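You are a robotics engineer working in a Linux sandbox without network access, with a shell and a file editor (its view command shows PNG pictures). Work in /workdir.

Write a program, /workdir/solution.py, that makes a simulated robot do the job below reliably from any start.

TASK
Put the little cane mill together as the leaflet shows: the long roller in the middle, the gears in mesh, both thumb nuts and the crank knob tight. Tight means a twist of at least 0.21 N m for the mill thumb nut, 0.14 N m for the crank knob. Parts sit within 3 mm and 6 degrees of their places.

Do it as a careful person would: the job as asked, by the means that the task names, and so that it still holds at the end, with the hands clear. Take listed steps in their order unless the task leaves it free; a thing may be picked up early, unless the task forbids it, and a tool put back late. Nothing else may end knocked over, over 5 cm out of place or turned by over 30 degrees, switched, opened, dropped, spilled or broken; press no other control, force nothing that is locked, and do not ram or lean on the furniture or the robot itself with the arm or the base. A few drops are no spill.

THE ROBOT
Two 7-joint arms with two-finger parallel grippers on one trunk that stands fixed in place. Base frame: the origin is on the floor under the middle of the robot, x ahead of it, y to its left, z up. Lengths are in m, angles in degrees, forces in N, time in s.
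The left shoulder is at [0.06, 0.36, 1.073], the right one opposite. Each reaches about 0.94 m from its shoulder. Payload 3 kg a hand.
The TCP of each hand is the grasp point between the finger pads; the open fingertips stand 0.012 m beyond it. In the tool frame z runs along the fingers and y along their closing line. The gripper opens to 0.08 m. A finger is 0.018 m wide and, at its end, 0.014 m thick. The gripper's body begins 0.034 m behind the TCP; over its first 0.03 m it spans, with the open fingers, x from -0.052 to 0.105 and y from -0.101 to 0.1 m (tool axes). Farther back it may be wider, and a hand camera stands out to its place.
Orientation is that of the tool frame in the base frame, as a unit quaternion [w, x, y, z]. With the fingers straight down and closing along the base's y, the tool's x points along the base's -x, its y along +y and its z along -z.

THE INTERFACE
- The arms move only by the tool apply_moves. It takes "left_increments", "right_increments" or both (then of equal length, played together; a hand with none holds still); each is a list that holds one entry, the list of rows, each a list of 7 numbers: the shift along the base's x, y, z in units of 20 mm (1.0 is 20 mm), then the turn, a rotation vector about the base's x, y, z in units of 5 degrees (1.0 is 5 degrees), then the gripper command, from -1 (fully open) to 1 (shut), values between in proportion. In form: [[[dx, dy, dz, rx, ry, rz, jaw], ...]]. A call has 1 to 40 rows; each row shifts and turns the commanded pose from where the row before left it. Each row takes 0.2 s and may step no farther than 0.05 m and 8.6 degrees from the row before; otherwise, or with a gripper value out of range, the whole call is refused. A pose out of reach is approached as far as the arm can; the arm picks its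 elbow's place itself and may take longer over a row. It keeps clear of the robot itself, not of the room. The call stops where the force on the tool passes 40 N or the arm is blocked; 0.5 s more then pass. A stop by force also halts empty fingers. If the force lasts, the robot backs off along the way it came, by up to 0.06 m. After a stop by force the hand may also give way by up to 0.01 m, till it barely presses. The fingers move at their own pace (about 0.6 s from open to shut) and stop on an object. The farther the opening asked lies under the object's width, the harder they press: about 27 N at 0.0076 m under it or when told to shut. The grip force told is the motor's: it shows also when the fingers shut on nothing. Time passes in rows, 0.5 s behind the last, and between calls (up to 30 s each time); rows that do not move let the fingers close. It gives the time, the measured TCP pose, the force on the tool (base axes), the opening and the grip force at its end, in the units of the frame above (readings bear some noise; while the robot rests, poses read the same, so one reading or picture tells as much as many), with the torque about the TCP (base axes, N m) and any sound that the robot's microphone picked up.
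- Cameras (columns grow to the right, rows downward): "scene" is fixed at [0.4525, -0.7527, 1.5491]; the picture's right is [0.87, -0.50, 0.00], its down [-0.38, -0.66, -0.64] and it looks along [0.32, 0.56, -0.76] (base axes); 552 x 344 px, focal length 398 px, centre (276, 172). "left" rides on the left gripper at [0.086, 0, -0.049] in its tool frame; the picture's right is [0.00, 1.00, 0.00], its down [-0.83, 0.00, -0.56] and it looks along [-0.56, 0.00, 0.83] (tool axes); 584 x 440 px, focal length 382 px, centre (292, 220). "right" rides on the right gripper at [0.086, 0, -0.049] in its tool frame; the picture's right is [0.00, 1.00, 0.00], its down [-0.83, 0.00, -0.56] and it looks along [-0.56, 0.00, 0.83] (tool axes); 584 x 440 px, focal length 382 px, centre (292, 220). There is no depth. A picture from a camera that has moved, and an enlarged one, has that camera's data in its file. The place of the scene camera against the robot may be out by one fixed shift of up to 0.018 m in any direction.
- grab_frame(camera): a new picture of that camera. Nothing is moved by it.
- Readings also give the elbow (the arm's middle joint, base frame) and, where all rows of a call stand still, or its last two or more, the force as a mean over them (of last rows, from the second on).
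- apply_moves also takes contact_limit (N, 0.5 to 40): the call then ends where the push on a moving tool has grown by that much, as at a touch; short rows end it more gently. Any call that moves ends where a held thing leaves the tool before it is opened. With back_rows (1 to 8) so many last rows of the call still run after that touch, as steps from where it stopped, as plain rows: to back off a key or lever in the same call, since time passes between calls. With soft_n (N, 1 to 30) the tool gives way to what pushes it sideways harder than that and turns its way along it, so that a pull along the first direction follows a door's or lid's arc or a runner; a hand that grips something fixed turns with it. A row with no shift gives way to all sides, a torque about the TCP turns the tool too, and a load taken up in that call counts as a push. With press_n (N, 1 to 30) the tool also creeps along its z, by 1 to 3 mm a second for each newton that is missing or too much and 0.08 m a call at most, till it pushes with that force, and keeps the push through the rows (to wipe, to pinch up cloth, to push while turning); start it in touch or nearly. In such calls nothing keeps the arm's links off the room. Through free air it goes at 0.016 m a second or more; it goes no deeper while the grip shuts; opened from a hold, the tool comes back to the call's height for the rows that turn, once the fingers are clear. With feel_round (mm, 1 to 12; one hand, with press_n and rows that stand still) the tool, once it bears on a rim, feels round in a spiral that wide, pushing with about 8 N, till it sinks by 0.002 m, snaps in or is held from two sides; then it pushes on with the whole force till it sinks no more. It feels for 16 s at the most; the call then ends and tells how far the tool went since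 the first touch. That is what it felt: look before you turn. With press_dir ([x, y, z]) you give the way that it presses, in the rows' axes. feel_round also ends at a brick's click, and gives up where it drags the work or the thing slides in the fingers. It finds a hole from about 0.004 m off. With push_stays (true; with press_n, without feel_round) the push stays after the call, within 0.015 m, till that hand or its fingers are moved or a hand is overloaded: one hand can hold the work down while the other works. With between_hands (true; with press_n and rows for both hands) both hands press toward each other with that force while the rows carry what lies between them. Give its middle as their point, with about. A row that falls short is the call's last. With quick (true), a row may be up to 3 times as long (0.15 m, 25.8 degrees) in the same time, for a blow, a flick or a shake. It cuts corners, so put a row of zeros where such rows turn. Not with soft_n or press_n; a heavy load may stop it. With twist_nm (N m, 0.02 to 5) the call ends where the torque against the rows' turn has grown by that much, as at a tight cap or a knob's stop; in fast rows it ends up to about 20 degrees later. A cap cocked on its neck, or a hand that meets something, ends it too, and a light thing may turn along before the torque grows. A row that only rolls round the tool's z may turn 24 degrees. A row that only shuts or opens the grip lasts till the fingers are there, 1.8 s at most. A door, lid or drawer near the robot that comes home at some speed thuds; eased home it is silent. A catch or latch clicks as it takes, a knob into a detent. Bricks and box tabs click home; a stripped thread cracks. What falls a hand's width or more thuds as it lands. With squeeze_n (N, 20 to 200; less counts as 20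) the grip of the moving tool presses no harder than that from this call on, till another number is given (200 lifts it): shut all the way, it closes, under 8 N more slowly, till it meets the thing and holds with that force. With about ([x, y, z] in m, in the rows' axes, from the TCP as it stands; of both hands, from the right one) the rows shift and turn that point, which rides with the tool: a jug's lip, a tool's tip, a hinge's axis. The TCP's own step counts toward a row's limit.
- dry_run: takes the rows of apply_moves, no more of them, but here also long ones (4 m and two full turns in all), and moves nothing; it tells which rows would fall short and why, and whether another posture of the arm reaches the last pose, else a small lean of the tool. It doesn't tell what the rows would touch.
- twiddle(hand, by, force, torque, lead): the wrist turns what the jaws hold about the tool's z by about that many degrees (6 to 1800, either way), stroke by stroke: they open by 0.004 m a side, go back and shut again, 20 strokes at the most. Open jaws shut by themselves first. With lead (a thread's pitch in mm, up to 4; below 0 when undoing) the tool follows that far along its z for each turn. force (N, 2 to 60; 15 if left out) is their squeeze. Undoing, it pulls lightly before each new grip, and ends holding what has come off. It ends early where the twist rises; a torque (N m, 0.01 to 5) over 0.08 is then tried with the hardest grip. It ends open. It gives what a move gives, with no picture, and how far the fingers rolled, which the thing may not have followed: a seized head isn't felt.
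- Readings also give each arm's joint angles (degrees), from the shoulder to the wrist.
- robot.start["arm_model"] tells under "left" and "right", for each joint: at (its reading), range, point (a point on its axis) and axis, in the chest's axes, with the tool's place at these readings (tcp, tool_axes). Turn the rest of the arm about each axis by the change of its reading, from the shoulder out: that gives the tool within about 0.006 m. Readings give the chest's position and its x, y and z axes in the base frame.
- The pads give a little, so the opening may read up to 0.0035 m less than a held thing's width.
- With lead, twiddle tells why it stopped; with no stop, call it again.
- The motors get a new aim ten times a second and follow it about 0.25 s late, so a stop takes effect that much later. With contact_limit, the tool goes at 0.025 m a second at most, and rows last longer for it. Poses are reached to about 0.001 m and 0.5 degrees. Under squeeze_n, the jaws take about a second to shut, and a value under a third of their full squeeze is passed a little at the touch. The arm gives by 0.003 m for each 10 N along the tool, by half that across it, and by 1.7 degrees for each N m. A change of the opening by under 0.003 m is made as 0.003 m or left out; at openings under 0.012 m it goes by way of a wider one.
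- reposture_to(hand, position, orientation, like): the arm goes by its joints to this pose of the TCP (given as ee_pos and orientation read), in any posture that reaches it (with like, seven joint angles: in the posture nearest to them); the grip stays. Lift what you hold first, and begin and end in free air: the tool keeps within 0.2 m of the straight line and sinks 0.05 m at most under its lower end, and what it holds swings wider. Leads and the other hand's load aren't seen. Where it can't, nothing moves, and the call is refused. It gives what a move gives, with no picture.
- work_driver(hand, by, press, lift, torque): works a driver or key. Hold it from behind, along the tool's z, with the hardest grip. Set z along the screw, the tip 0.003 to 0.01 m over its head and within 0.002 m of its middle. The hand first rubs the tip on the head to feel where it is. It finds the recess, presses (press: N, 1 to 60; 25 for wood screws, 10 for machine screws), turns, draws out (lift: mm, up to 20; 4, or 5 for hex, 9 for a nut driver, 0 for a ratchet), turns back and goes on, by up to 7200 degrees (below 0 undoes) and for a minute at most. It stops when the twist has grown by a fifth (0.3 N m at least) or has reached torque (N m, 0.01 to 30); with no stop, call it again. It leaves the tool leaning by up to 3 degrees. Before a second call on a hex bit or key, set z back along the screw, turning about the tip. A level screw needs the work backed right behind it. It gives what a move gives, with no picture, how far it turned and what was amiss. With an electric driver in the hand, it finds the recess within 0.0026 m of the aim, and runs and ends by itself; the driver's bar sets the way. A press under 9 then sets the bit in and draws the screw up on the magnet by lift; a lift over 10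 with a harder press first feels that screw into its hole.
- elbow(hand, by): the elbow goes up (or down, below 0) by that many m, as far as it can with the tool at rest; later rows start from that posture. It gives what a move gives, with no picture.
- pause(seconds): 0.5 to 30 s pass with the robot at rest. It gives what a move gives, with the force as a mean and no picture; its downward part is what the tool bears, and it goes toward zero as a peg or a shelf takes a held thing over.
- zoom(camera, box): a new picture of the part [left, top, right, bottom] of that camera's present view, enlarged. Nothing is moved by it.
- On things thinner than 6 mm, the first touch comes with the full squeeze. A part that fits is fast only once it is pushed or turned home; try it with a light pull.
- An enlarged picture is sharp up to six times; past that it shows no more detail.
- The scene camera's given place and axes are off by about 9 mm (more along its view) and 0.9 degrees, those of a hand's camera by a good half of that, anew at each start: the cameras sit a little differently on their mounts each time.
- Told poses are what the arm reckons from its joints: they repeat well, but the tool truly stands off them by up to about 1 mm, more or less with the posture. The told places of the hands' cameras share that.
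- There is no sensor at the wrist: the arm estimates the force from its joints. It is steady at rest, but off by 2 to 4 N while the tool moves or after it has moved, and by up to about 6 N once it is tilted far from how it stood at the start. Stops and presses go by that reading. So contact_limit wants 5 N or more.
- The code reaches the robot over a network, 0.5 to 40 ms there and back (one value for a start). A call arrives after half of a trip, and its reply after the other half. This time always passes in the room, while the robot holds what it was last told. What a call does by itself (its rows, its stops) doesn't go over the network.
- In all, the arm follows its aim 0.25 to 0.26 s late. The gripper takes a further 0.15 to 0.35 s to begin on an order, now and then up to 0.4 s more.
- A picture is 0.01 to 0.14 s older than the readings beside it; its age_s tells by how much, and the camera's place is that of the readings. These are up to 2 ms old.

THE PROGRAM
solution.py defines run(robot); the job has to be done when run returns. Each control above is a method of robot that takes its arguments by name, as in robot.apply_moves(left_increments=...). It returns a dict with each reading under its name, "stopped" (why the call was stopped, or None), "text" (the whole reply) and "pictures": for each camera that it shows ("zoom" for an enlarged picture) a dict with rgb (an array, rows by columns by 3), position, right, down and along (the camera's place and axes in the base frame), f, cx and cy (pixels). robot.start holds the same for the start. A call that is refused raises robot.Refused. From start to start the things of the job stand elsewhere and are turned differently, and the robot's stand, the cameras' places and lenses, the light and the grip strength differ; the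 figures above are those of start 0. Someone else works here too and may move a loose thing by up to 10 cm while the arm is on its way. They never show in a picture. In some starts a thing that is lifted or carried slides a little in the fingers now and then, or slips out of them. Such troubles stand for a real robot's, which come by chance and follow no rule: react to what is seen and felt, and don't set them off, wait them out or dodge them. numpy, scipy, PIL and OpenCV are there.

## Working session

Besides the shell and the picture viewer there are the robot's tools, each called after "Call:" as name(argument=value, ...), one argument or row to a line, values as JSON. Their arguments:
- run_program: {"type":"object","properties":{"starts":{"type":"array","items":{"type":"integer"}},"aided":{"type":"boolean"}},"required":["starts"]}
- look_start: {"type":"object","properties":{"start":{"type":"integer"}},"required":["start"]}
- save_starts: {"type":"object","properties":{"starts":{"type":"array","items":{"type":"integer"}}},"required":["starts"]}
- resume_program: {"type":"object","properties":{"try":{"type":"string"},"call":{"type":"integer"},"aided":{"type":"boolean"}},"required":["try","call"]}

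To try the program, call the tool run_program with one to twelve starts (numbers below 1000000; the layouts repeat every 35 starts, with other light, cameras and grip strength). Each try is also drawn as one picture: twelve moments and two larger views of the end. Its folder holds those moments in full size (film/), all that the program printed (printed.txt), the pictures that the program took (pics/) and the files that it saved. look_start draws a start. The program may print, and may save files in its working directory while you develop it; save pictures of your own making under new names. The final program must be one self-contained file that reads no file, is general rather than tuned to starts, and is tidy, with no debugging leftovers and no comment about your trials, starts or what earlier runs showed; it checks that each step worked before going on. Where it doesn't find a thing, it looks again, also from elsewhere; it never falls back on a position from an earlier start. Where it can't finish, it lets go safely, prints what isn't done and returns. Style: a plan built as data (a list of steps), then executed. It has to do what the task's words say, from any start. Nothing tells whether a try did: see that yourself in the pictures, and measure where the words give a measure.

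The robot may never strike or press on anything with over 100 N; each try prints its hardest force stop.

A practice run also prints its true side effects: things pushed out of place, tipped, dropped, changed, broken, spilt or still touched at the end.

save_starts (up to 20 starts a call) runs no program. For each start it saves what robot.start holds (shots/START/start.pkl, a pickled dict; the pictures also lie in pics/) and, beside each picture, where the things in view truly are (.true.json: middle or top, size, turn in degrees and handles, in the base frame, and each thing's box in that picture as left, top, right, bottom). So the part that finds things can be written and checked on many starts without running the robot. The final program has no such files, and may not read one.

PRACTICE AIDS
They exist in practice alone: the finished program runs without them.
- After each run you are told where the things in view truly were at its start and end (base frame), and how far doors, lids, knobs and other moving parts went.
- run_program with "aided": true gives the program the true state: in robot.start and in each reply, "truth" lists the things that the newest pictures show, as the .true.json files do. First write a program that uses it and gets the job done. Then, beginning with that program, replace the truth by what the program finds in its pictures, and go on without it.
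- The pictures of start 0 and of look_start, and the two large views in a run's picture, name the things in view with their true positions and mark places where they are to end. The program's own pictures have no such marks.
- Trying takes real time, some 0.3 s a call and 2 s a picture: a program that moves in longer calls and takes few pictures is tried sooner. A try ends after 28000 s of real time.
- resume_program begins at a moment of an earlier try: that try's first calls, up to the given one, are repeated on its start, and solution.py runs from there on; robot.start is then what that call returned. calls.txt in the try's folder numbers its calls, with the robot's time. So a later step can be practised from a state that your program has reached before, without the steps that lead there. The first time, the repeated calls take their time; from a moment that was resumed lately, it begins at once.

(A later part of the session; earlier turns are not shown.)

```bash
cd /workdir; cat src/a_head.py src/d_hand.py src/e_bench.py
```

```text
"""Assembles the little cane mill as its leaflet shows.

Every part is found with a hand camera by fitting its edges, is measured again in the
fingers, and is set down relative to the mill as the same camera sees it.
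Part dimensions are in mm; everything else is in m, degrees and N.
"""
import itertools
from dataclasses import dataclass, field

import cv2
import numpy as np
from scipy.optimize import least_squares
from scipy.spatial import cKDTree
from scipy.spatial.transform import Rotation

MM = 0.001
UP = np.array([0.0, 0.0, 1.0])


class Trouble(Exception):
    """A step did not work out."""


# ---------------------------------------------------------------- poses

def turn(axis, degrees):
    """Rotation matrix about 'x', 'y' or 'z'."""
    return Rotation.from_euler(axis, degrees, degrees=True).as_matrix()


def frame(position=(0, 0, 0), rotation=np.eye(3)):
    pose = np.eye(4)
    pose[:3, :3], pose[:3, 3] = rotation, position
    return pose


def flat(x, y, z, yaw=0.0):
    return frame((x, y, z), turn('z', yaw))


def shifted(pose, shift):
    return frame(pose[:3, 3] + shift, pose[:3, :3])


def inverse(pose):
    return frame(-pose[:3, :3].T @ pose[:3, 3], pose[:3, :3].T)


def apply(pose, points):
    return np.asarray(points) @ pose[:3, :3].T + pose[:3, 3]


def yaw_of(pose):
    return float(np.degrees(np.arctan2(pose[1, 0], pose[0, 0])))


def upright(pose):
    return flat(*pose[:3, 3], yaw_of(pose))


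def lean_of(pose):
    """Angle between a part's axis and the vertical."""
    return float(np.degrees(np.arccos(np.clip(pose[2, 2], -1, 1))))


def heading(degrees):
    return np.array([np.cos(np.radians(degrees)), np.sin(np.radians(degrees)), 0.0])


def wrap(angle, period=360.0):
    return (angle + period / 2) % period - period / 2


def unit(vectors):
    return vectors / np.maximum(np.linalg.norm(vectors, axis=-1, keepdims=True), 1e-12)


def first(row):
    return row[0]


def apart(a, b):
    """Horizontal distance of two poses."""
    return float(np.linalg.norm(a[:2, 3] - b[:2, 3]))


# ---------------------------------------------------------------- the hands

FINGERS_DOWN = np.diag([-1.0, 1.0, -1.0])
WIDEST = 0.08
HAND_BOXES = np.array([
    ((-24, -102, -100), (24, 102, -34)), ((70, -16, -85), (109, 16, -45)), ((20, -8, -100), (80, 8, -66)),
    ((-53, -17, -90), (-20, 17, -42)), ((-45, -45, -210), (45, 45, -98))]) * MM
WRIST_REACH = 0.703
WRIST_MIDDLE = -45  # the middle of the last joint's range


def tool_axes(yaw, tilt=0.0):
    """Fingers down; at yaw 0 the camera is on the robot's side, and tilt swings the tips away from it."""
    return turn('z', yaw) @ turn('y', -tilt) @ FINGERS_DOWN


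def finger_boxes(width):
    half = width / 2 / MM
    one = [((-9, half, -6), (9, half + 14, 12)), ((-10.5, half, -34), (10.5, half + 26, -6))]
    other = [((low[0], -high[1], low[2]), (high[0], -low[1], high[2])) for low, high in one]
    return np.array(one + other) * MM


def corners(boxes):
    return np.array([corner for box in boxes for corner in itertools.product(*box.T)])


def clearance(tool, width, points):
    """The least distance from the hand at this pose to the points; without a width, its fingers don't count."""
    local = apply(inverse(tool), points)
    local = local[np.abs(local).max(1) < 0.25][:, None]
    boxes = HAND_BOXES if width is None else np.vstack([HAND_BOXES, finger_boxes(width)])
    outside = np.maximum(boxes[:, 0] - local, local - boxes[:, 1])
    distance = np.linalg.norm(np.maximum(outside, 0), axis=2) + np.minimum(outside.max(2), 0)
    return float(distance.min(initial=0.1))


class Slip(Trouble):
    """A part has left the fingers."""

    def __init__(self, thing):
        super().__init__(f'the {thing.shape.name} slipped out of the fingers')
        self.place = thing.middle


class Hand:
    """One arm with its gripper and its camera."""

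    def __init__(self, robot, name):
        self.robot, self.name = robot, name
        self.side = 1 if name == 'left' else -1
        self.shoulder = np.array(robot.start['chest position']) + robot.start['arm_model'][name]['point'][0]
        self.read(robot.start)
        self.aim, self.opening = self.pose, WIDEST
        self.mount = np.eye(4)
        self.lens = inverse(self.pose) @ View(robot.start['pictures'][name]).told
        self.sensor = View(robot.start['pictures'][name])
        self.held, self.held_width = None, 0.0

    def read(self, reply):
        w, *xyz = reply[self.name + '_orientation']
        self.pose = frame(reply[self.name + '_ee_pos'], Rotation.from_quat([*xyz, w]).as_matrix())
        self.force = np.array(reply[self.name + '_ft_force'])
        self.torque = np.array(reply[self.name + '_ft_torque'])
        self.width = reply[self.name + '_width']

    @property
    def position(self):
        return self.pose[:3, 3]

    @property
    def load(self):
        """The held part where it is now."""
        return Thing(self.held.shape, self.pose @ self.held.pose)

    @property
    def blockers(self):
        return [Thing(Shape('fingers', [ring(1, 0)], boxes=finger_boxes(self.width) / MM), self.pose)]

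    @property
    def bulk(self):
        """Points all over the hand and its load, in the tool's frame."""
        own = Shape('hand', [ring(1, 0)], boxes=np.vstack([HAND_BOXES[:-1], finger_boxes(self.width)]) / MM).hull
        return np.vstack([own, self.held.hull]) if self.held else own

    def stretch(self, tool):
        """How far the wrist would be from the shoulder."""
        axis = tool[:3, 2]
        span = tool[:3, 3] - 0.207 * axis - self.shoulder
        along = span @ axis
        return float(np.hypot(along, np.linalg.norm(span - along * axis) - 0.088))

    def swing_and_yaw(self, tool):
        """An orientation as a lean and then a yaw, the yaw counted within the last joint's range."""
        axis = np.cross(-UP, tool[:3, 2])
        swing = unit(axis) * np.arctan2(np.linalg.norm(axis), -tool[2, 2])
        yaw = yaw_of(Rotation.from_rotvec(-swing).as_matrix() @ tool[:3, :3] @ FINGERS_DOWN)
        middle = self.middle_yaw(tool)
        return turn('z', -yaw) @ swing, middle + wrap(yaw - middle)

    def middle_yaw(self, tool):
        span = tool[:3, 3] - 0.207 * tool[:3, 2] - self.shoulder
        return float(np.degrees(np.arctan2(span[1], span[0]))) + WRIST_MIDDLE * self.side

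    def strain(self, tool):
        """0 for an easy pose, 1 or more for one beyond the arm's reach or the wrist's range."""
        twist = abs(self.swing_and_yaw(tool)[1] - self.middle_yaw(tool))
        return max(0.0, 1 + (self.stretch(tool) - WRIST_REACH) / 0.04, 1 + (twist - 150) / 40)

    def stations(self, start, end, pace, spin):
        """Poses from start to end, a row apart, eased at both ends if the way is long."""
        (swing0, yaw0), (swing1, yaw1) = self.swing_and_yaw(start), self.swing_and_yaw(end)
        shift = end[:3, 3] - start[:3, 3]
        angle = np.hypot(np.degrees(np.linalg.norm(swing1 - swing0)), yaw1 - yaw0)
        rows = max(1, int(np.ceil(max(np.linalg.norm(shift) / pace, angle / spin))))
        weights = np.ones(rows) if rows < 2 or pace < 0.01 else np.r_[0.5, np.ones(rows - 1), 0.5]
        return [frame(start[:3, 3] + s * shift, turn('z', yaw0 + s * (yaw1 - yaw0))
                      @ Rotation.from_rotvec(swing0 + s * (swing1 - swing0)).as_matrix() @ FINGERS_DOWN)
                for s in np.cumsum(weights) / weights.sum()]

    def rows(self, poses):
        """The increments that lead through these poses, as an argument for the robot."""
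        rows = [[*((b[:3, 3] - a[:3, 3]) / 0.02),
                 *(Rotation.from_matrix(b[:3, :3] @ a[:3, :3].T).as_rotvec(degrees=True) / 5),
                 1 - 2 * self.opening / WIDEST] for a, b in zip([self.aim, *poses], poses)]
        return {self.name + '_increments': [np.array(rows).tolist()]}

    def can_reach(self, *waypoints):
        """Asks the robot whether the arm would get through these poses."""
        poses = [self.aim]
        for waypoint in waypoints:
            poses += self.stations(poses[-1], waypoint, 0.3, 45)
        return 'fall short' not in self.robot.dry_run(**self.rows(poses[1:]))['text']

    def play(self, poses, **options):
        """Sends the hand through these poses, one a row. Returns why it stopped, or None."""
        for begin in range(0, len(poses), 40):
            way = poses[begin:begin + 40]
            reply = self.robot.apply_moves(**self.rows(way), **options)
            self.aim = way[-1]
            self.take_note(reply)
            if reply['stopped']:
                return reply['stopped']
        return None

    def is_at(self, pose):
        off = inverse(pose) @ self.pose
        return np.linalg.norm(off[:3, 3]) < 0.015 and Rotation.from_matrix(off[:3, :3]).magnitude() < 0.06

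    def take_note(self, reply):
        self.read(reply)
        self.reply = reply
        if reply['stopped'] or not self.is_at(self.aim):
            self.aim = self.pose
        if self.held and ('left the tool' in (reply['stopped'] or '') or self.width < self.held_width - 0.006):
            lost, self.held = self.load, None
            raise Slip(lost)

    def go(self, *waypoints, pace=0.04, spin=8.0, **options):
        poses = [self.aim]
        for waypoint in waypoints:
            if not np.allclose(poses[-1], waypoint, atol=1e-5):
                poses += self.stations(poses[-1], waypoint, pace, spin)
        return self.play(poses[1:], **options)

    def move(self, *waypoints, **options):
        """A move through free air, which has to arrive."""
        if self.go(*waypoints, **options) or not self.is_at(waypoints[-1]):
            raise Trouble(f'the {self.name} hand did not get where it was sent')

    def home_in(self, *waypoints, **options):
        """A move that also takes out what the arm sags or lags at its end."""
        self.move(*waypoints, **options)
        goal = waypoints[-1]
        for _ in range(2):
            if np.linalg.norm((goal[:3, 3] - self.position) * [1, 1, 0.5]) > 0.3 * MM:
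                self.aim = self.pose
                self.play([goal])

    def rise(self, height, **options):
        self.move(shifted(self.aim, height * UP), **options)

    def roll_to(self, yaw, spin=22, **options):
        """Turns the upright hand about its own axis, in the long rows that a pure roll may take."""
        angle = yaw - self.swing_and_yaw(self.aim)[1]
        shares = np.linspace(0, 1, 2 + int(abs(angle) / spin))[1:]
        return self.play([self.aim @ flat(0, 0, 0, -share * angle) for share in shares], **options)

    def twiddle(self, degrees, pitch):
        """Spins what is between the fingers down its thread, with a light grip. Returns whether it met a stop."""
        reply = self.robot.twiddle(hand=self.name, by=float(degrees), lead=pitch, force=4, torque=0.07)
        self.read(reply)
        self.aim, self.opening = self.pose, self.width
        wound = reply[self.name + '_joint angles'][-1] - WRIST_MIDDLE
        self.roll_to(self.swing_and_yaw(self.aim)[1] - 0.5 * self.side * wound)
        return 'twist' in (reply['stopped'] or '')

    def jaws(self, opening):
        self.opening = float(np.clip(opening, 0, WIDEST))
        self.play([self.aim])

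    def hold(self, thing):
        """Takes note of the part on which the fingers have shut."""
        self.held, self.held_width = Thing(thing.shape, inverse(self.pose) @ thing.pose), self.width

    def feel_round(self):
        """Presses the load down and feels in a spiral for the way in."""
        self.play([self.aim] * 3, press_n=10, press_dir=[0, 0, -1], feel_round=3)
        self.aim = self.pose

    def let_go(self, opening):
        """Takes the strain off the arm, so that it doesn't spring, and opens the fingers."""
        self.held = None
        if np.linalg.norm(self.position - self.aim[:3, 3]) > 0.5 * MM:
            self.play([self.pose])
        self.jaws(opening)

    def camera_at(self, tool):
        self.sensor.pose = tool @ self.lens @ self.mount
        return self.sensor

    def look(self, points=None, margin=0.004, most=5.0):
        """A picture, enlarged round the points if there are any."""
        box = None
        if points is not None:
            pixels, size = self.camera_at(self.pose).project(points), self.sensor.size
            border = margin * self.sensor.scale(points)
            low, high = np.clip(pixels.min(0) - border, 0, size), np.clip(pixels.max(0) + border, 0, size)
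            half = size / 2 * max(((high - low) / size).max(), 1 / most)
            middle = np.clip((low + high) / 2, half, size - half)
            box = [int(round(v)) for v in (*(middle - half), *(middle + half))] if half[0] < 0.46 * size[0] else None
        reply = self.robot.zoom(camera=self.name, box=box) if box else self.robot.grab_frame(camera=self.name)
        picture = dict(next(iter(reply['pictures'].values())), position=(self.pose @ self.lens)[:3, 3])
        return View(picture, self.mount, self.blockers)

    def facing(self, point, yaw, tilt, distance):
        """The tool pose that puts the point in the middle of the picture at that distance."""
        axes = tool_axes(yaw, tilt)
        return frame(point - axes @ apply(self.lens, distance * UP), axes)


# ---------------------------------------------------------------- the bench

TABLE, TRAY, TABLE_EDGE = 0.73, 0.734, 0.55
LEVELS = {BASE: TABLE, PLATE: TRAY + 0.008, SHORT_ROLLER: TRAY + 0.002, LONG_ROLLER: TRAY + 0.002}
STOCK = {'left': {GEAR: 3, BUSH: 6, SHORT_ROLLER: 2, LONG_ROLLER: 1},
         'right': {PLATE: 1, NUT: 2, KNOB: 1, SPACER: 2, CRANK: 1}}
ROLLERS = (SHORT_ROLLER, LONG_ROLLER)
CELL, GRID = 0.004, (300, 500)


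def cells(points):
    """The cells of the table's grid in which the points lie."""
    return tuple(np.clip(((points[:, :2] + [0, 1]) / CELL).astype(int), 0, np.array(GRID) - 1).T)


class Relief:
    """How high things stand on the table, each widened by a margin."""

    def __init__(self, points, margin):
        heights = np.full(GRID, TRAY + 0.02, np.float32)
        np.maximum.at(heights, cells(points), points[:, 2])
        size = 2 * round(margin / CELL) + 1
        self.heights = cv2.dilate(heights, cv2.getStructuringElement(cv2.MORPH_ELLIPSE, (size, size))) + margin

    def lift(self, points):
        """How far these points have to rise to pass over everything."""
        return float((self.heights[cells(points)] - points[:, 2]).max())


class Bench:
    """The two hands and what they know of the table: trays, loose parts and the mill so far."""

    def __init__(self, robot):
        self.robot = robot
        self.hands = {name: Hand(robot, name) for name in ('left', 'right')}
        self.trays = {}
        self.loose = []
        self.homes = []
        self.last_seen = np.array([0.75, 0, TRAY])
        self.base = None
        self.fitted = []
        self.setbacks = 0
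        self.dice = np.random.default_rng(0)

    @property
    def mill(self):
        if self.base is None:
            return []
        return [Thing(BASE, self.base)] + [self.placed(part) for part in self.fitted]

    def obstacles(self, but=None):
        return np.vstack([[0, 0, 0], *[thing.hull for thing in self.mill + self.loose if thing is not but]])

    def fitted_at(self, shapes, x):
        """The part of one of these shapes that was fitted last at that place along the row (mm)."""
        return [part for part in self.fitted if part.shape in shapes and abs(part.pose[0, 3] - x * MM) < 0.01][-1]

    def placed(self, part):
        """A fitted part where it stands on the table."""
        return Thing(part.shape, self.base @ part.pose)

    def correct(self, part, seen):
        """Notes where in its play, and how turned, a fitted part has been seen."""
        pose = inverse(self.base) @ seen.pose
        part.pose = flat(*pose[:2, 3], part.pose[2, 3], yaw_of(pose))

    def rest_of_mill(self, part=None):
        """The mill without this fitted part, or without the base."""
        return [thing for thing, own in zip(self.mill, [None, *self.fitted]) if own is not part]

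    def whim(self):
        """A random cost that makes each new attempt at a step go about it a little differently."""
        return self.setbacks * self.dice.uniform(0, 0.6)

    def other(self, hand):
        return self.hands['right' if hand.name == 'left' else 'left']

    def travel(self, hand, goal, margin=0.014):
        """Takes the hand up, over all that is in the way, and down to the goal."""
        if apart(self.other(hand).pose, goal) < 0.45:
            self.park(self.other(hand))
        relief, bulk = Relief(self.obstacles(), margin), hand.bulk
        start, end = hand.aim.copy(), goal.copy()
        lifts = [pose[2, 3] + relief.lift(apply(pose, bulk)) for pose in [start, *hand.stations(start, end, 0.01, 4)]]
        if max(lifts) < min(start[2, 3], end[2, 3]):
            return hand.home_in(goal)
        start[2, 3] = end[2, 3] = max(*lifts, start[2, 3], end[2, 3])
        hand.home_in(start, end, goal)

    def hover(self, hand, goal):
        """Takes the hand to the goal, or as far above it as is needed to keep well clear of everything."""
        self.travel(hand, shifted(goal, max(0.0, Relief(self.obstacles(), 0.02).lift(apply(goal, hand.bulk))) * UP))

    def park(self, hand):
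        spot = frame((0.48, 0.46 * hand.side, 1.05), tool_axes(0))
        if apart(hand.pose, spot) > 0.02:
            above = hand.aim.copy()
            above[2, 3] = max(above[2, 3], 1.0)
            hand.move(above, spot)

    def view_of(self, hand, point, distance, yaw=0.0, tilt=-8.0):
        """Brings the camera to face the point, with the hand tilted as far as its reach asks."""
        poses = [hand.facing(np.array(point), yaw, t, distance) for t in np.arange(tilt, 40, 6)]
        self.hover(hand, next((pose for pose in poses if hand.strain(pose) < 0.7), poses[-1]))
        return hand.look()

    def note_tray(self, hand, view):
        """Keeps the outline of the blue tray on this hand's side."""
        mask = cv2.morphologyEx(has_hue(view.rgb, BLUE, 0.3).astype(np.uint8), cv2.MORPH_OPEN, np.ones((13, 13)))
        contours = cv2.findContours(mask, cv2.RETR_EXTERNAL, cv2.CHAIN_APPROX_SIMPLE)[0]
        if contours:
            outline = view.on_level(max(contours, key=cv2.contourArea)[:, 0] + 0.5, TRAY + 0.008)[:, :2]
            if not view.shows(np.insert(outline, 2, TRAY + 0.008, 1)).all():
                outline = np.vstack([outline, self.trays.get(hand.name, outline)])
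            self.trays[hand.name] = cv2.convexHull(outline.astype(np.float32))[:, 0]

    def recognise(self, hand, view, shapes, closely):
        """The upright parts of these shapes in the view; closely, each is confirmed in an enlarged picture."""
        found = []
        for shape in shapes:
            slack, span = (4, 4, 4, 0, 0, 10), (2, 2, 0, 0, 0, shape.period / 2 if shape.round_top else 0)
            for thing, _ in candidates(view, shape, LEVELS.get(shape, TRAY)):
                thing, share = settle(view, thing, slack, span)
                if share < 0.8 * CONVINCING or any(overlap(thing, other) for other in self.mill):
                    continue
                if closely and view.shows(thing.hull).mean() > 0.95:
                    thing, share = settle(hand.look(thing.hull), thing, slack, span)
                    if share > CONVINCING:
                        found.append((share, thing))
                elif not closely:
                    found.append((share, thing))
        kept = []
        for _, thing in sorted(found, key=lambda pair: -pair[0]):
            if not any(overlap(thing, other) for other in kept):
                kept.append(thing)
        return kept

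    def take_stock(self, hand, view, shapes):
        """Brings the list of loose parts up to date with what this view shows."""
        found = self.recognise(hand, view, shapes, closely=True)
        self.loose = found + [old for old in self.loose if not any(overlap(old, new) for new in found)
                              and not (old.shape in shapes and view.clearly_shows(old.hull))]

    def known(self, shape):
        return [thing for thing in self.loose if thing.shape is shape]

    def misses(self, shape):
        """Whether a part of this shape is neither fitted nor known to lie somewhere."""
        return sum(thing.shape is shape for thing in self.loose + self.fitted) < {**STOCK['left'], **STOCK['right']}[shape]

    def lacking(self, hand):
        """The shapes of which this hand's tray should hold more than have been seen."""
        shapes = [shape for shape in STOCK[hand.name] if self.misses(shape)]
        return list({*shapes, *ROLLERS}) if set(shapes) & set(ROLLERS) else shapes

    def tray_view(self, hand, ahead=0.0, aside=0.0, distance=0.38):
        middle = np.array(cv2.minAreaRect(self.trays[hand.name])[0]) + (ahead, aside)
        view = self.view_of(hand, (*middle, TRAY), distance)
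        self.note_tray(hand, view)
        return view

    def find_tray(self, hand):
        """Finds the hand's tray, and roughly what is on it."""
        for aside in (0.27, 0.45):
            if hand.name not in self.trays:
                self.note_tray(hand, self.view_of(hand, (0.75, aside * hand.side, TRAY), 0.42))
        if hand.name not in self.trays:
            raise Trouble(f'there is no tray on the {hand.name}')
        seen = self.recognise(hand, self.tray_view(hand, 0.02), list(STOCK[hand.name]), closely=False)
        self.loose = [thing for thing in self.loose if thing.shape not in STOCK[hand.name]]
        self.loose += [t for t in seen if cv2.pointPolygonTest(self.trays[hand.name], t.pose[:2, 3], False) > 0]

    def survey(self, hand):
        """Finds all the parts on the hand's tray."""
        shapes = list(STOCK[hand.name])
        stations = ((0.02, 0, 0.38), (0.09, 0, 0.34), (0.03, 0.08, 0.33), (0.03, -0.08, 0.33))
        for station in stations:
            self.take_stock(hand, self.tray_view(hand, *station), shapes)
            shapes = self.lacking(hand)
            if not shapes:
                break
        self.homes += [Thing(thing.shape, thing.pose) for thing in self.loose if thing.shape in STOCK[hand.name]]

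    def calibrate(self, hand):
        """Finds how the camera sits on the hand, from several views of the flat parts."""
        marks = [t for t in self.loose if t.shape in STOCK[hand.name] and t.shape in (GEAR, BUSH, NUT, PLATE)]
        if len(marks) < 2:
            raise Trouble(f'too few parts on the {hand.name} tray')
        middle = np.mean([thing.top.mean(0) for thing in marks], 0)
        rolls = [frame(middle + 0.125 * UP, tool_axes(yaw)) for yaw in (0, 85, -85)]
        swings = [hand.facing(middle, 0, tilt, distance) for tilt, distance in ((-8, 0.33), (20, 0.2), (-18, 0.2))]
        views = []
        for pose in rolls + [pose for pose in swings if hand.strain(pose) < 0.9]:
            self.travel(hand, pose)
            views.append(hand.look())
            hand.mount, moved, error = adjust_mount(views, marks, len(rolls))
            for thing, better in zip(marks, moved):
                thing.pose = better.pose
        if error > 0.6:
            raise Trouble(f"the {hand.name} camera's views do not agree")

    def find_base(self, hand):
        """Searches between the trays for the base, with what has been built on it."""
        gap = np.mean([outline[:, 1].mean() for outline in self.trays.values()])
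        around = (0.78, gap) if self.base is None else self.base[:2, 3]
        for ahead, aside in ((0, 0), (0.06, -0.1), (0.06, 0.1), (-0.1, 0)):
            view = self.view_of(hand, (around[0] + ahead, around[1] + aside, TABLE + 0.03), 0.36)
            if self.spot_base(view):
                return
        raise Trouble('the base is not to be seen')

    def spot_base(self, view):
        before = self.base
        seeds = [thing.pose for shape in (BASE, BASE_OUTLINE) for thing, _ in candidates(view, shape, TABLE, most=3)]
        best = (0.8 * CONVINCING, None)
        for self.base in [pose @ flat(0, 0, 0, yaw) for pose in seeds + ([] if before is None else [before])
                          for yaw in ((0, 180) if self.fitted else (0,))]:
            share = self.refit(view, (4, 4, 0, 0, 0, 2))
            kept = before is not None and abs(wrap(yaw_of(self.base) - yaw_of(before))) < 90
            best = max(best, (share + 0.04 * kept, self.base), key=first)
        self.base = before if best[1] is None else best[1]
        return best[1] is not None

    def refit(self, view, span, spot=(0, 0, 30)):
        """Fits the whole mill to the view, so that it is truest at that spot of it (mm).

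        Returns the share of its edges that were found.
        """
        pivot = self.base @ frame(np.array(spot) * MM)
        motion, share = fit(view, self.mill, pivot, (4, 4, 3, 0.6, 0.6, 2), span)
        self.base = upright(motion @ pivot) @ frame(-np.array(spot) * MM)
        return share
```

```bash
cd /workdir; cat src/g_handling.py src/gz_strays.py
```

```text
# ---------------------------------------------------------------- taking and placing

@dataclass
class Grip:
    """How a part is held: its width there, how high over its foot the fingertips end (mm),
    the hand's yaws and tilts to choose from, and how far along the part the hand sits (mm)."""
    width: float
    tips: float
    yaws: tuple = (0,)
    tilts: tuple = (0, 10, 20, 30)
    along: float = 0

    def poses(self):
        """The tool's poses in the part's frame."""
        for yaw, tilt in itertools.product(self.yaws, self.tilts):
            height = self.tips + 12 * np.cos(np.radians(tilt)) + 9 * abs(np.sin(np.radians(tilt)))
            yield frame(np.array([self.along, 0, height]) * MM, tool_axes(yaw, tilt))


GRIPS = {
    BUSH: Grip(26, 11.5), SHORT_ROLLER: Grip(9.8, 107, tilts=(0, 12, 18, 24, 30)),
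    LONG_ROLLER: Grip(9.8, 110, tilts=(0, 12, 18, 24, 30)), SPACER: Grip(20, 80),
    PLATE: Grip(40, 2.5, tilts=(0,), along=32), NUT: Grip(30, 3, tilts=(0,)),
    GEAR: Grip(47.3, 4, yaws=(15, 45, 75), tilts=(0, 10)), CRANK: Grip(24, 3, tilts=(0, 10, 20)),
    KNOB: Grip(28, 7.5, tilts=(0,))}
GAP = 0.006  # between each open finger and the part
HOVER = 0.01  # between a carried part and what it goes onto


def turns(pose, period):
    """The poses in which a part with this period looks the same."""
    return [pose @ flat(0, 0, 0, yaw) for yaw in np.arange(0, 360, period or 15)]


def awkwardness(hand, tool, width, obstacles):
    """How little the hand would like to come down to this pose: 0 is easy, from 10 on it can't be done."""
    strain = max(hand.strain(tool), hand.strain(shifted(tool, 0.1 * UP)) - 0.1)
    if strain > 0.95:
        return 20 + strain
    room = min(clearance(shifted(tool, height * UP), width, obstacles) for height in (0, 0.025, 0.06))
    twist = abs(hand.swing_and_yaw(tool)[1] - hand.middle_yaw(tool) + WRIST_MIDDLE * hand.side)
    return strain ** 2 + twist / 300 + 3 * max(0.0, 1 - room / 0.008) ** 2 + (10 if room < 0.0005 else 0)


def nearby(points, pose, radius=0.17):
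    return points[np.linalg.norm(points[:, :2] - pose[:2, 3], axis=1) < radius]


def take(bench, hand, thing, tool, width):
    """Picks the part up with the tool at this pose in the part's frame, where it is that wide."""
    shape = thing.shape
    hand.jaws(width + 2 * GAP)
    hover = shifted(thing.pose @ tool, 0.04 * UP)
    bench.travel(hand, shifted(hover, max(0.0, thing.hull[:, 2].max() + 0.02 - hover[2, 3]) * UP))
    bench.loose.remove(thing)
    bench.last_seen = thing.middle
    view, others = hand.look(thing.hull), bench.mill + bench.loose
    seen, share = settle(view, thing, (3, 3, 1.5, 0, 0, 4), (5, 5, 2, 0, 0, 6 if shape.period else 0), others)
    if share < 0.85:
        tipped, tipped_share = settle_freely(view, seen, others, 0.6)
        if tipped_share > max(share + 0.1, 0.7) and separation(seen, tipped) < 0.008:
            seen, share = tipped, tipped_share
    if share < CONVINCING:
        raise Trouble(f'the {shape.name} is no longer where it was')
    goal = seen.pose @ tool
    hand.home_in(shifted(goal, 0.022 * UP))
    if hand.go(goal, pace=0.005, contact_limit=9) and hand.position[2] > goal[2, 3] + 0.002:
        raise Trouble(f'the fingers met something beside the {shape.name}')
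    hand.jaws(0)
    if not -0.0045 < hand.width - width < 0.0015:
        raise Trouble(f'the fingers did not close on the {shape.name}')
    hand.hold(seen)
    hand.rise(0.03, pace=0.008)


def gauge(hand, others):
    """Measures how the part sits in the fingers. Returns whether the picture showed that."""
    load = hand.load
    sideways = unit(np.cross(hand.pose[:3, 1], load.pose[:3, 2]))
    pivot = frame(hand.position, np.column_stack([sideways, np.cross(load.pose[:3, 2], sideways), load.pose[:3, 2]]))
    view = hand.look(load.hull)
    fits = [fit(view, [load], pivot, (2, 1, 2, 0.5, 2, 2), span, others) for span in ((1.5, 1, 1.5, 0, 2, 0), (8, 0, 8, 0, 15, 0))]
    motion, share = fits[int(fits[1][1] > fits[0][1] + 0.05)]
    if share > CONVINCING:
        hand.held = Thing(load.shape, inverse(hand.pose) @ motion @ load.pose)
    return share > CONVINCING


def lower(hand, seat, entry, until=-0.005):
    """Lowers the load from just over the entry till it bears. Returns how much it stays short of its seat."""
    goal = seat @ inverse(hand.held.pose)
    for limit in (9, 13):
        poses = [hand.aim]
        for height, pace in ((entry - 0.004, 0.002), (0.004, 0.004), (-0.005, 0.0015)):
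            height = max(height, until)
            if goal[2, 3] + height < poses[-1][2, 3] - 1e-4:
                poses += hand.stations(poses[-1], frame((*hand.aim[:2, 3], goal[2, 3] + height), hand.aim[:3, :3]), pace, 8)
        hand.play(poses[1:], contact_limit=limit)
        short = hand.position[2] - goal[2, 3]
        if not max(until, 0) + 0.003 < short < entry - 0.004:
            break
    return short


def feed(hand, seat, entry, until=-0.005):
    """Lowers the load, feeling round wherever it stops on a rim. Returns whether it came down far enough."""
    for feelings in range(4):
        short = lower(hand, seat, entry, until)
        if short < max(until, 0) + 0.003 or feelings == 3:
            break
        height = hand.position[2]
        hand.feel_round()
        if hand.position[2] > height - 0.001:
            return False
    return -0.0035 < short < max(until, 0) + 0.003


def release(bench, hand):
    bench.last_seen = hand.load.middle
    hand.let_go(hand.width + 1.5 * GAP)
    hand.rise(0.045, pace=0.015)


# ---------------------------------------------------------------- parts that have gone astray

ANY_YAW = tuple(range(0, 360, 15))
HOLDS = {  # where a part can be gripped however it lies: its width, the x and z there (mm), and the hand's yaws
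    BUSH: [(26, 0, 14, ANY_YAW)], NUT: [(30, 0, 8, ANY_YAW)], KNOB: [(28, 0, 8, ANY_YAW)],
    GEAR: [(47.3, 0, 7, tuple(range(15, 360, 30)))], SPACER: [(20, 0, 76, ANY_YAW)],
    SHORT_ROLLER: [(40, 0, 75, ANY_YAW)], LONG_ROLLER: [(40, 0, 75, ANY_YAW)],
    PLATE: [(40, x, 5, (0, 180)) for x in (-20, 20)],
    CRANK: [(21, 74, 42, ANY_YAW), (16, 40, 11, (0, 180))]}
RIGHTS_ITSELF = {BUSH: 22, NUT: 22, KNOB: 22, GEAR: 22, PLATE: 10, CRANK: 8}  # from this lean, when let go
STANDS = {SHORT_ROLLER: 0.016, LONG_ROLLER: 0.016, SPACER: 0.04, PLATE: 0.008, CRANK: 0.008}  # the depth of their stands
TILE = 0.06


def ranked(views, seeds, known, reach, least):
    """The seeds fitted to these views, the likeliest first, without those of which a view shows less than that share."""
    found = []
    for seed in seeds:
        thing = settle_freely(views[-1], seed, known, reach, views[:-1])[0]
        eased = [settle(view, thing, (0.5, 0.5, 0.5, 0.7, 0.7, 0.7), others=known)[0] for view in views]
        shares, counts = np.transpose([view.evidence(one, known) for view, one in zip(views, eased)])
        if shares.min() > least and thing.hull[:, 2].min() > TABLE - 0.02 / len(views) ** 2 and not any(
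                separation(thing, other) < 0.008 for other in known if other.shape is thing.shape):
            found.append(((shares - 0.55) @ np.sqrt(counts), thing))
    return [thing for _, thing in sorted(found, key=first, reverse=True)]


def second_view(bench, hand, thing, before, known):
    """An enlarged picture of the part from another side than before."""
    def worth(pose):
        camera = hand.camera_at(pose)
        change = np.linalg.norm(unit(camera.eye - thing.middle) - unit(before.eye - thing.middle))
        return len(camera.visible([thing], known)) * min(change, 0.6) * (1 - pose[2, 2] * 3) * (hand.strain(pose) < 0.8)

    poses = [hand.facing(thing.middle, yaw, tilt, 0.28) for yaw in range(-120, 121, 30) for tilt in (-20, -8, 8, 24)]
    bench.hover(hand, max(poses, key=worth))
    return hand.look(thing.hull, margin=0.015)


def confirm(bench, hand, view, seeds):
    """The part that one of the seeds turns out to be when seen enlarged from two sides, or None."""
    known, leads = bench.mill + bench.loose, []
    seeds = [seed for seed in seeds if view.shows(seed.middle, 10)]
    rough = ranked([view], seeds[:12], known, 0.7, 0.7 * CONVINCING)
    for thing in rough:
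        if len(leads) < 3 and all(separation(thing, lead) > 0.025 for lead, _, _ in leads):
            close = hand.look(thing.hull, margin=0.01)
            rivals = [seed for seed in seeds if separation(thing, seed) < 0.015][:5]
            leads.append((thing, close, ranked([close], [thing, *rivals], known, 1.0, 0.85 * CONVINCING)[:3]))
    for _, close, rivals in leads:
        if rivals:
            second = second_view(bench, hand, rivals[0], close, known)
            for thing in ranked([close, second], rivals, known, 0.7, CONVINCING)[:1]:
                return Thing(thing.shape, upright(thing.pose)) if lean_of(thing.pose) < 3.5 else thing
    return None


def search(bench, shape, hints=()):
    """Looks for a part that is not accounted for, first where it was last seen, then all over the table."""
    around = bench.last_seen[:2]
    grid = sorted(itertools.product((0.64, 0.86), np.arange(-0.7, 0.6, 0.21)), key=lambda spot: np.linalg.norm(around - spot))
    stations = [(around + (ahead, 0), yaw) for ahead, yaw in ((0.02, 0), (0.06, 70), (0.06, -70))] + [(spot, 0) for spot in grid]
    floor = np.array(list(itertools.product(np.arange(TABLE_EDGE, 1.05, TILE), np.arange(-0.85, 0.8, TILE), [TRAY + 0.004])))
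    decks = [part for part in bench.mill if part.shape is PLATE]
    spots = np.vstack([floor, *[apply(deck.pose, [x * MM, 0, 0.018]) for deck in decks for x in range(-120, 121, 60)]])
    for (x, y), yaw in stations:
        hand = min(bench.hands.values(), key=lambda one: abs(one.shoulder[1] - y) + (9 if one.held else 0))
        hand.jaws(WIDEST)
        view, known = bench.view_of(hand, (min(x, 0.9), y, TRAY), 0.33, yaw), bench.mill + bench.loose
        standing = [thing for thing, _ in candidates(view, shape, LEVELS.get(shape, TRAY), most=10)
                    if not any(overlap(thing, other) for other in known)]
        near = spots[view.shows(spots, -15) & (np.linalg.norm(spots - view.eye, axis=1) < 0.5)]
        seeds = standing[:2] + [Thing(shape, pose) for pose in hints] + strays(view, shape, near, known, TILE)
        thing = confirm(bench, hand, view, seeds)
        if thing:
            return thing
    return None


def find_the_fallen(bench):
    """Searches for the parts that the survey did not find standing, so that the hands keep clear of them."""
    for name, stock in STOCK.items():
        for shape in filter(bench.misses, stock):
            bench.last_seen = bench.trays[name].mean(0)
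            thing = search(bench, shape)
            bench.loose += [thing] if thing else []


def is_handy(bench, hand, thing):
    """Whether the part stands upright, off the mill, where this hand can take it in its usual way."""
    if lean_of(thing.pose) > 9 or thing.hull[:, 2].min() > TRAY + 0.02 or \
            (np.abs(apply(inverse(bench.base), thing.middle)[:2]) < (0.12, 0.055)).all():
        return False
    grip, here = GRIPS[thing.shape], nearby(bench.obstacles(but=thing), thing.pose)
    return any(awkwardness(hand, pose @ tool, grip.width * MM + 2 * GAP, here) < 10
               for tool in grip.poses() for pose in turns(thing.pose, thing.shape.period))


def clears_floor(tool, width, floor):
    """Whether the fingers stay off that level, and the rest of the hand off the trays' rims."""
    return apply(tool, corners(finger_boxes(width)))[:, 2].min() > floor + 0.0005 and \
        apply(tool, corners(HAND_BOXES))[:, 2].min() > TRAY + 0.011


def any_holds(thing):
    """The widths, and the tool's poses in the part's frame, at which it can be gripped as it lies."""
    floor = thing.hull[:, 2].min()
    for width, x, z, yaws in HOLDS[thing.shape]:
        for yaw, tilt in itertools.product(yaws, range(-180, 180, 6)):
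            axes = tool_axes(yaw, tilt)
            _, closing, pointing = (thing.pose[:3, :3] @ axes)[2]
            for back in (0, 0.004, 0.008) if pointing < -0.64 and abs(closing) < (0.14 if yaws is ANY_YAW else 0.45) else ():
                tool = frame(np.array([x, 0, z]) * MM - back * axes[:, 2], axes)
                if clears_floor(thing.pose @ tool, width * MM + 2 * GAP, floor) and clearance(tool, None, thing.shape.hull) > 0.002:
                    yield width * MM, tool
                    break


def setting_down(shape, tool, width, lying):
    """The penalties and the part's poses, at yaw 0 on a floor at 0, in which the tool can set it down."""
    for tilt in range(-60, 61, 3):
        pose = frame(rotation=tool_axes(0, tilt) @ tool[:3, :3].T)
        pose = shifted(pose, -apply(pose, shape.hull)[:, 2].min() * UP)
        lean, most = lean_of(pose), RIGHTS_ITSELF.get(shape, 0)
        if clears_floor(shifted(pose @ tool, TRAY * UP), width + 2 * GAP, TRAY):
            if lean < most:
                yield lean / most + abs(tilt) / 90, pose
            elif lean < 9:
                level = shifted(upright(pose), -pose[2, 3] * UP)
                yield lean / 9, level
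            elif lying and abs(lean - 90) < 20:
                yield 6 + abs(lean - 90) / 20, pose


def resting_place(bench, hand, shape, tool, width, pose, but=None):
    """The cost, the pose and the stand's depth of the best free place for a part that is set down like this."""
    others = bench.obstacles(but)
    vacant = [home for home in bench.homes if not any(overlap(home, thing) for thing in bench.loose if thing is not but)]
    stands = [home.hull[home.hull[:, 2] < TRAY + 0.025] for home in bench.homes if home.shape in STANDS]
    clutter, places = cKDTree(np.vstack([others, *stands])), []
    for home in vacant:
        if home.shape is shape and shape in STANDS and lean_of(pose) < 0.1:
            places += [(0, seat, STANDS[shape]) for seat in turns(home.pose, shape.period if shape in (PLATE, CRANK) else 0)]
        elif home.shape not in STANDS and (shape not in ROLLERS or lean_of(pose) > 45):
            for yaw in range(0, 360, 30):
                seat = flat(*home.pose[:2, 3], TRAY, yaw) @ shifted(pose, -apply(pose, shape.middle) * [1, 1, 0] * (shape is not CRANK))
                hull = apply(seat, shape.hull[::5])
                if clutter.query(hull)[0].min() > 0.01 and any(
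                        all(cv2.pointPolygonTest(outline, point[:2], True) > 0.01 for point in hull) for outline in bench.trays.values()):
                    places.append((0.5 * (home.shape is not shape), seat, 0.0))
    return min([(cost + awkwardness(hand, seat @ tool, width + 2 * GAP, nearby(others, seat)) + bench.whim(), seat, depth)
                for cost, seat, depth in places], key=first, default=(99, None, 0))


def set_down(bench, hand, seat, depth):
    """Carries the load to that pose, in a stand of that depth or on a tray, and lets go."""
    hover = shifted(seat, (depth + HOVER) * UP)
    bench.travel(hand, hover @ inverse(hand.held.pose))
    if depth and gauge(hand, bench.loose):
        hand.home_in(hover @ inverse(hand.held.pose), pace=0.005, spin=3)
    (feed if depth else lower)(hand, seat, depth + 0.004)
    release(bench, hand)


def put_away(bench, hand):
    """Sets down what the hand holds, as it holds it."""
    shape, tool = hand.held.shape, inverse(hand.held.pose)
    ways = sorted(setting_down(shape, tool, hand.width, True), key=first)[:3]
    cost, seat, depth = min((resting_place(bench, hand, shape, tool, hand.width, pose) for _, pose in ways),
                            key=first, default=(99, None, 0))
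    if cost >= 10:
        raise Trouble(f'there is no place for the {shape.name}')
    set_down(bench, hand, seat, depth)


def set_right(bench, thing):
    """Moves the part to a tray: upright if one grip allows that, else on its side."""
    shape, here = thing.shape, nearby(bench.obstacles(but=thing), thing.pose)
    options = []
    for width, tool in any_holds(thing):
        for penalty, pose in sorted(setting_down(shape, tool, width, True), key=first)[:1]:
            for hand in bench.hands.values():
                cost = awkwardness(hand, thing.pose @ tool, width + 2 * GAP, here) + bench.whim()
                if cost < 10:
                    options.append((cost + penalty + 1 + (thing.pose @ tool)[2, 2] + (shape not in STOCK[hand.name]),
                                    hand, width, tool, pose))
    for _, hand, width, tool, pose in sorted(options, key=first)[:40]:
        cost, seat, depth = resting_place(bench, hand, shape, tool, width, pose, thing)
        if cost < 10:
            bench.park(bench.other(hand))
            poses = [thing.pose @ tool, seat @ tool]
            if hand.can_reach(*[shifted(pose, height * UP) for pose in poses for height in (0.12, 0, 0.12)]):
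                take(bench, hand, thing, tool, width)
                return set_down(bench, hand, seat, depth)
    raise Trouble(f'the {shape.name} lies where no hand can set it right')
```

```bash
cd /workdir; cat src/h_steps.py
```

```text
# ---------------------------------------------------------------- the kinds of step

OFFSET_YAWS, SQUARE_YAWS = tuple(range(15, 360, 30)), (0, 90, 180, 270)


@dataclass
class Fit:
    """One part goes to its seat, x along the row and level over the table (mm).

    entry is the height over the seat at which it first meets the mill, onto the shape that it meets,
    mark the radius and the level of what it meets on that, and yaws the turns at which it may sit.
    """
    hand: str
    shape: Shape
    x: float
    level: float
    entry: float
    onto: Shape
    mark: tuple
    yaws: tuple = tuple(range(0, 360, 15))

    @property
    def name(self):
        return f'fit the {self.shape.name} at {self.x:+} mm, {self.level} mm up'

    def seat(self, bench, yaw=0):
        return bench.base @ flat(self.x * MM, 0, self.level * MM, yaw)

    def choices(self, bench):
        return self.yaws

    def hover(self, seat):
        return shifted(seat, (self.entry * MM + HOVER) * UP)

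    def marked(self, bench):
        return apply(bench.base, ring(self.mark[0], self.mark[1] + 0.5, self.x)[:, :3])

    def receiver(self, bench):
        """The fitted part that this one goes onto; None for the base."""
        return None if self.onto is BASE else bench.fitted_at([self.onto], 0 if self.onto is PLATE else self.x)

    def is_seated(self, bench, thing):
        off = inverse(self.seat(bench)) @ thing.pose
        return np.abs(off[:3, 3]).max() < 0.0035 and lean_of(off) < 6

    def note_seated(self, bench, pose):
        bench.fitted.append(Thing(self.shape, flat(self.x * MM, 0, self.level * MM, yaw_of(inverse(bench.base) @ pose))))

    def gather(self, bench, hand):
        """Finds the parts of this shape that have gone astray and sets them right. Returns whether one sits in the seat."""
        for _ in range(6):
            if bench.misses(self.shape):
                hints = [shifted(self.seat(bench, yaw), share * self.entry * MM * UP)
                         for yaw in self.choices(bench)[:3 if self.shape.period else 1] for share in (0, 0.5, 1)]
                thing = search(bench, self.shape, hints)
                if thing and self.is_seated(bench, thing):
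                    self.note_seated(bench, thing.pose)
                    return True
                bench.loose += [thing] if thing else []
            astray = [thing for thing in bench.known(self.shape) if not is_handy(bench, hand, thing)]
            if not astray:
                break
            set_right(bench, astray[0])
        return False

    def choose(self, bench, hand):
        """The part to take, the tool's pose on it and the yaw at which to seat it."""
        grip, mill = GRIPS[self.shape], bench.mill
        width = grip.width * MM + 2 * GAP
        there = nearby(bench.obstacles(), self.seat(bench))
        things = [thing for thing in bench.known(self.shape) if is_handy(bench, hand, thing)]

        def cost_of_seating(tool, yaw):
            seat = self.seat(bench, yaw)
            cost = awkwardness(hand, seat @ tool, width - GAP, there) + bench.whim()
            if cost < 10:
                camera = hand.camera_at(self.hover(seat) @ tool)
                for weight, points in ((6, Thing(self.shape, self.hover(seat)).top), (2, self.marked(bench))):
                    cost += weight * (1 - camera.unhidden(points, mill).mean())
            return cost

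        options = []
        for tool in grip.poses():
            seating, yaw = min((cost_of_seating(tool, yaw), yaw) for yaw in self.choices(bench))
            for thing in things:
                here = nearby(bench.obstacles(but=thing), thing.pose)
                options += [(seating + awkwardness(hand, pose @ tool, width, here) + 6 * (1 + tool[2, 2]) + bench.whim(),
                             thing, pose, tool, yaw) for pose in turns(thing.pose, self.shape.period)]
        if not options:
            raise Trouble(f'no {self.shape.name} is to be had')
        _, thing, thing.pose, tool, yaw = min(options, key=first)
        return thing, tool, yaw

    def sight(self, bench, hand, yaw):
        """Measures the mill from where the hand will bring the part. Returns the seat."""
        spot = np.array([self.x, 0, self.mark[1]])
        if bench.refit(hand.look(), (4, 4, 3, 0, 0, 1), spot) < 0.7 * CONVINCING:
            raise Trouble('the mill is not where it was')
        return self.sight_closely(bench, hand, yaw) if self.mark[0] < STUD else self.seat(bench, yaw)

    def sight_closely(self, bench, hand, yaw):
        part, mark = self.receiver(bench), self.marked(bench)
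        view = hand.look(mark, margin=0.012)
        motion, share = fit(view, [bench.placed(part) if part else bench.mill[0]], view.facing(mark.mean(0)),
                            (1, 1, 0.1, 0, 0, 0), (2, 2, 0, 0, 0, 0), bench.rest_of_mill(part), grain=0.3)
        return motion @ self.seat(bench, yaw) if share > 0.8 * CONVINCING else self.seat(bench, yaw)

    def insert(self, bench, hand, seat):
        return feed(hand, seat, self.entry * MM)

    def check(self, bench, hand, seat):
        thing = Thing(self.shape, seat)
        seen, share = settle(hand.look(thing.hull), thing, (2, 2, 2, 1, 1, 3), (2, 2, 3, 0, 0, 0), bench.mill)
        if share < CONVINCING or np.abs(seen.top - thing.top).mean(0).max() > 0.0035:
            raise Trouble(f'the {self.shape.name} is not seen in its seat')

    def __call__(self, bench):
        hand, width = bench.hands[self.hand], GRIPS[self.shape].width * MM
        if self.gather(bench, hand):
            return
        thing, tool, yaw = self.choose(bench, hand)
        hand.jaws(width + 2 * GAP)
        bench.travel(hand, self.hover(self.seat(bench, yaw)) @ tool)
        seat = self.sight(bench, hand, yaw)
        take(bench, hand, thing, tool, width)
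        for _ in range(3):
            bench.travel(hand, self.hover(seat) @ inverse(hand.held.pose))
            if not gauge(hand, bench.mill):
                raise Trouble(f'the {self.shape.name} does not sit well in the fingers')
            hand.home_in(self.hover(seat) @ inverse(hand.held.pose), pace=0.005, spin=3)
            if self.insert(bench, hand, seat):
                break
        else:
            raise Trouble(f'the {self.shape.name} does not go in')
        seat = flat(*seat[:3, 3], yaw_of(hand.load.pose))
        release(bench, hand)
        self.check(bench, hand, seat)
        self.note_seated(bench, seat)


@dataclass
class FitOnSquare(Fit):
    """The part goes onto a roller's square as that stands."""

    def choices(self, bench):
        return yaw_of(self.receiver(bench).pose) + np.array(SQUARE_YAWS)

    def sight_closely(self, bench, hand, yaw):
        part, seat = self.receiver(bench), self.seat(bench, yaw)
        roller = bench.placed(part)
        view = hand.look(roller.hull[roller.hull[:, 2] > seat[2, 3] - 0.005])
        seen, share = settle_turned(view, roller, (1, 1, 0.5, 0, 0, 10), bench.rest_of_mill(part), 15)
        if share < CONVINCING:
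            raise Trouble("the roller's square is not to be seen")
        bench.correct(part, seen)
        return flat(*seen.pose[:2, 3], seat[2, 3], yaw_of(seat) + wrap(yaw_of(seen.pose) - yaw_of(seat), 90))


@dataclass
class FitInMesh(FitOnSquare):
    """A gear is drawn away from its neighbour's place (x, mm), as far as the roller's play goes, and turned into mesh."""
    neighbour: float = 0

    def partners(self, bench):
        return [part for part in bench.fitted if part.shape is GEAR and abs(part.pose[0, 3] / MM - self.neighbour) < 10]

    def sight_closely(self, bench, hand, yaw):
        for part in self.partners(bench):
            gear = bench.placed(part)
            seen, share = settle(hand.look(gear.hull), gear, (1, 1, 0.5, 0, 0, 5), (1.5, 1.5, 0, 0, 0, 15),
                                 bench.rest_of_mill(part), 0.4)
            if share > CONVINCING:
                bench.correct(part, seen)
        return super().sight_closely(bench, hand, yaw)

    def meshing(self, bench, seat):
        """The pose near the seat in which the teeth have most room."""
        miss = 0.0
        for part in self.partners(bench):
            other = bench.placed(part).pose
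            bearing = np.degrees(np.arctan2(*(seat - other)[1::-1, 3]))
            miss = wrap(2 * bearing + 15 - yaw_of(other) - yaw_of(seat), 30)
        return shifted(seat, 1.4 * MM * np.sign(self.x - self.neighbour) * bench.base[:3, 0]) @ flat(0, 0, 0, miss)

    def insert(self, bench, hand, seat):
        if not feed(hand, seat, self.entry * MM, GEAR.height - 0.001):
            return False
        for extra in (0, 2, -2, 4, -4):
            wanted = self.meshing(bench, seat) @ flat(0, 0, GEAR.height + 0.001, extra) @ inverse(hand.held.pose)
            hand.go(frame((*hand.aim[:2, 3], wanted[2, 3]), hand.aim[:3, :3]), wanted, pace=0.004, spin=3)
            if abs(lower(hand, seat, GEAR.height + 0.001)) < 0.0035:
                bench.correct(self.receiver(bench), hand.load)
                return True
        raise Trouble('the gear does not go into mesh')


@dataclass
class Tighten:
    """The part that rests on its thread is screwed down to its level (mm) with that pitch, and tightened (N m)."""
    hand: str
    shape: Shape
    x: float
    level: float
    pitch: float
    twist: float
    lift, turns_along = 3.5, False

    @property
    def name(self):
        return f'tighten the {self.shape.name} at {self.x:+} mm'

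    @property
    def opening(self):
        return GRIPS[self.shape].width * MM + 0.008

    def grip_point(self, place, level):
        return np.array([*place[:2], TABLE + level + (GRIPS[self.shape].tips + 12) * MM])

    def locate(self, bench, hand, yaw):
        """Looks at the part from just above. Returns where it is to be gripped once it is down, and how far that is."""
        part = bench.fitted_at([self.shape], self.x)
        thing = bench.placed(part)
        hand.jaws(self.opening)
        bench.travel(hand, frame(self.grip_point(thing.pose[:3, 3], part.pose[2, 3] + 0.03), tool_axes(yaw)), margin=0.008)
        seen, share = settle(hand.look(thing.hull), thing, (1.5, 1.5, 3, 0, 0, 0), (4, 4, 9, 0, 0, 0), grain=0.4)
        if share < CONVINCING:
            raise Trouble(f'the {self.shape.name} is not on its thread')
        part.pose[2, 3] = max(seen.pose[2, 3] - TABLE, self.level * MM)
        return self.grip_point(seen.pose[:3, 3], self.level * MM), part.pose[2, 3] - self.level * MM

    def free_yaw(self, bench, hand):
        """The yaw about which the hand has most room to turn at the part."""
        spot = self.grip_point(apply(bench.base, [self.x * MM, 0, 0]), self.level * MM)
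        obstacles = nearby(bench.obstacles(), frame(spot))
        obstacles = obstacles[obstacles[:, 2] > spot[2] + 0.01]
        middle = hand.middle_yaw(frame(spot, FINGERS_DOWN))
        return max(middle + np.arange(-90, 91, 10), key=lambda yaw: -abs(yaw - middle) * 1e-5 + min(
            clearance(frame(spot, tool_axes(yaw + extra)), None, obstacles) for extra in range(-30, 31, 10)))

    def run_down(self, bench, hand):
        """Spins the part down with a light grip, held high so that the hand clears its neighbours."""
        for _ in range(7):
            spot, height = self.locate(bench, hand, self.free_yaw(bench, hand))
            hand.home_in(frame(spot + (height + self.lift * MM) * UP, hand.aim[:3, :3]), pace=0.008)
            degrees = min(900, (height / MM + 0.5) / self.pitch * 360)
            seated = hand.twiddle(degrees, self.pitch)
            hand.rise(0.02)
            if height < 0.004 and seated or height < 0.001 and self.turns_along:
                return
        raise Trouble(f'the {self.shape.name} does not run down its thread')

    def stroke(self, hand, spot, start, end, spin):
        """Grips the part hard at one yaw, turns it to the other and lets go. Returns the twist that it bore there."""
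        if hand.roll_to(start):
            raise Trouble(f'the hand met something beside the {self.shape.name}')
        hand.home_in(frame(spot, tool_axes(start)), pace=0.008)
        hand.jaws(0)
        if hand.width < self.opening - 0.014:
            raise Trouble(f'the fingers did not close on the {self.shape.name}')
        hand.roll_to(end, spin)
        loaded = hand.torque[2]
        hand.jaws(self.opening)
        return loaded - hand.torque[2]

    def pull_tight(self, hand, spot, yaw):
        """Strokes so short that the pads' give bounds the twist, each ending a little farther round the knurling.

        One reading may be well off, so three in a row have to make up the twist, and two more strokes follow.
        """
        twists = []
        for count in range(26):
            end = yaw + 8 - 5 * count % 30
            twists.append(self.stroke(hand, spot, end + 4 + 48 * self.twist, end, spin=2))
            if count >= 4 and np.mean(twists[-5:-2]) > self.twist:
                return
        raise Trouble(f'the {self.shape.name} does not get tight')

    def __call__(self, bench):
        hand = bench.hands[self.hand]
        self.run_down(bench, hand)
        yaw = self.free_yaw(bench, hand)
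        self.pull_tight(hand, self.locate(bench, hand, yaw)[0], yaw)
        hand.rise(0.05)
        bench.find_base(hand)


@dataclass
class TightenOnCrank(Tighten):
    """The crank would turn along, so it is brought round to that heading, where the other hand stands in its way."""
    heading: float = 120
    lift, turns_along = 1, True

    def see_crank(self, bench, hand):
        part = bench.fitted_at([CRANK], 0)
        crank = bench.placed(part)
        view = bench.view_of(hand, crank.pose[:3, 3], 0.3)
        seen, share = settle_turned(view, crank, (2, 2, 1, 0, 0, 4), bench.rest_of_mill(part), 8)
        if share < 0.8 * CONVINCING:
            raise Trouble('the crank is not to be seen')
        bench.correct(part, seen)
        return seen.pose

    def bring_round(self, bench, hand):
        """Turns the crank by its knob till it points near the heading. Returns its pose."""
        for _ in range(7):
            crank = self.see_crank(bench, hand)
            ahead = (yaw_of(crank) - self.heading + 25) % 360 - 25
            if ahead < 25:
                return crank
            yaw = self.free_yaw(bench, hand)
            spot, _ = self.locate(bench, hand, yaw)
            for _ in range(2):
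                self.stroke(hand, spot, yaw + ahead / 4, yaw - ahead / 4, spin=8)
            hand.rise(0.05)
        raise Trouble('the crank does not come round')

    def __call__(self, bench):
        hand = bench.hands[self.hand]
        helper = bench.other(hand)
        self.run_down(bench, hand)
        crank = self.bring_round(bench, hand)
        spot, _ = self.locate(bench, hand, yaw_of(crank))
        stop = frame(apply(crank, np.array([74, 0, 45]) * MM), tool_axes(yaw_of(crank) - 180, 55))
        before = stop @ frame(-0.09 * UP)
        helper.jaws(0.036)
        helper.move(before)
        if helper.go(stop, pace=0.005, contact_limit=8):
            raise Trouble("the fingers met the crank's handle")
        self.pull_tight(hand, spot, hand.swing_and_yaw(hand.aim)[1])
        helper.jaws(0.05)
        helper.move(before, pace=0.015)
        hand.rise(0.05)
```

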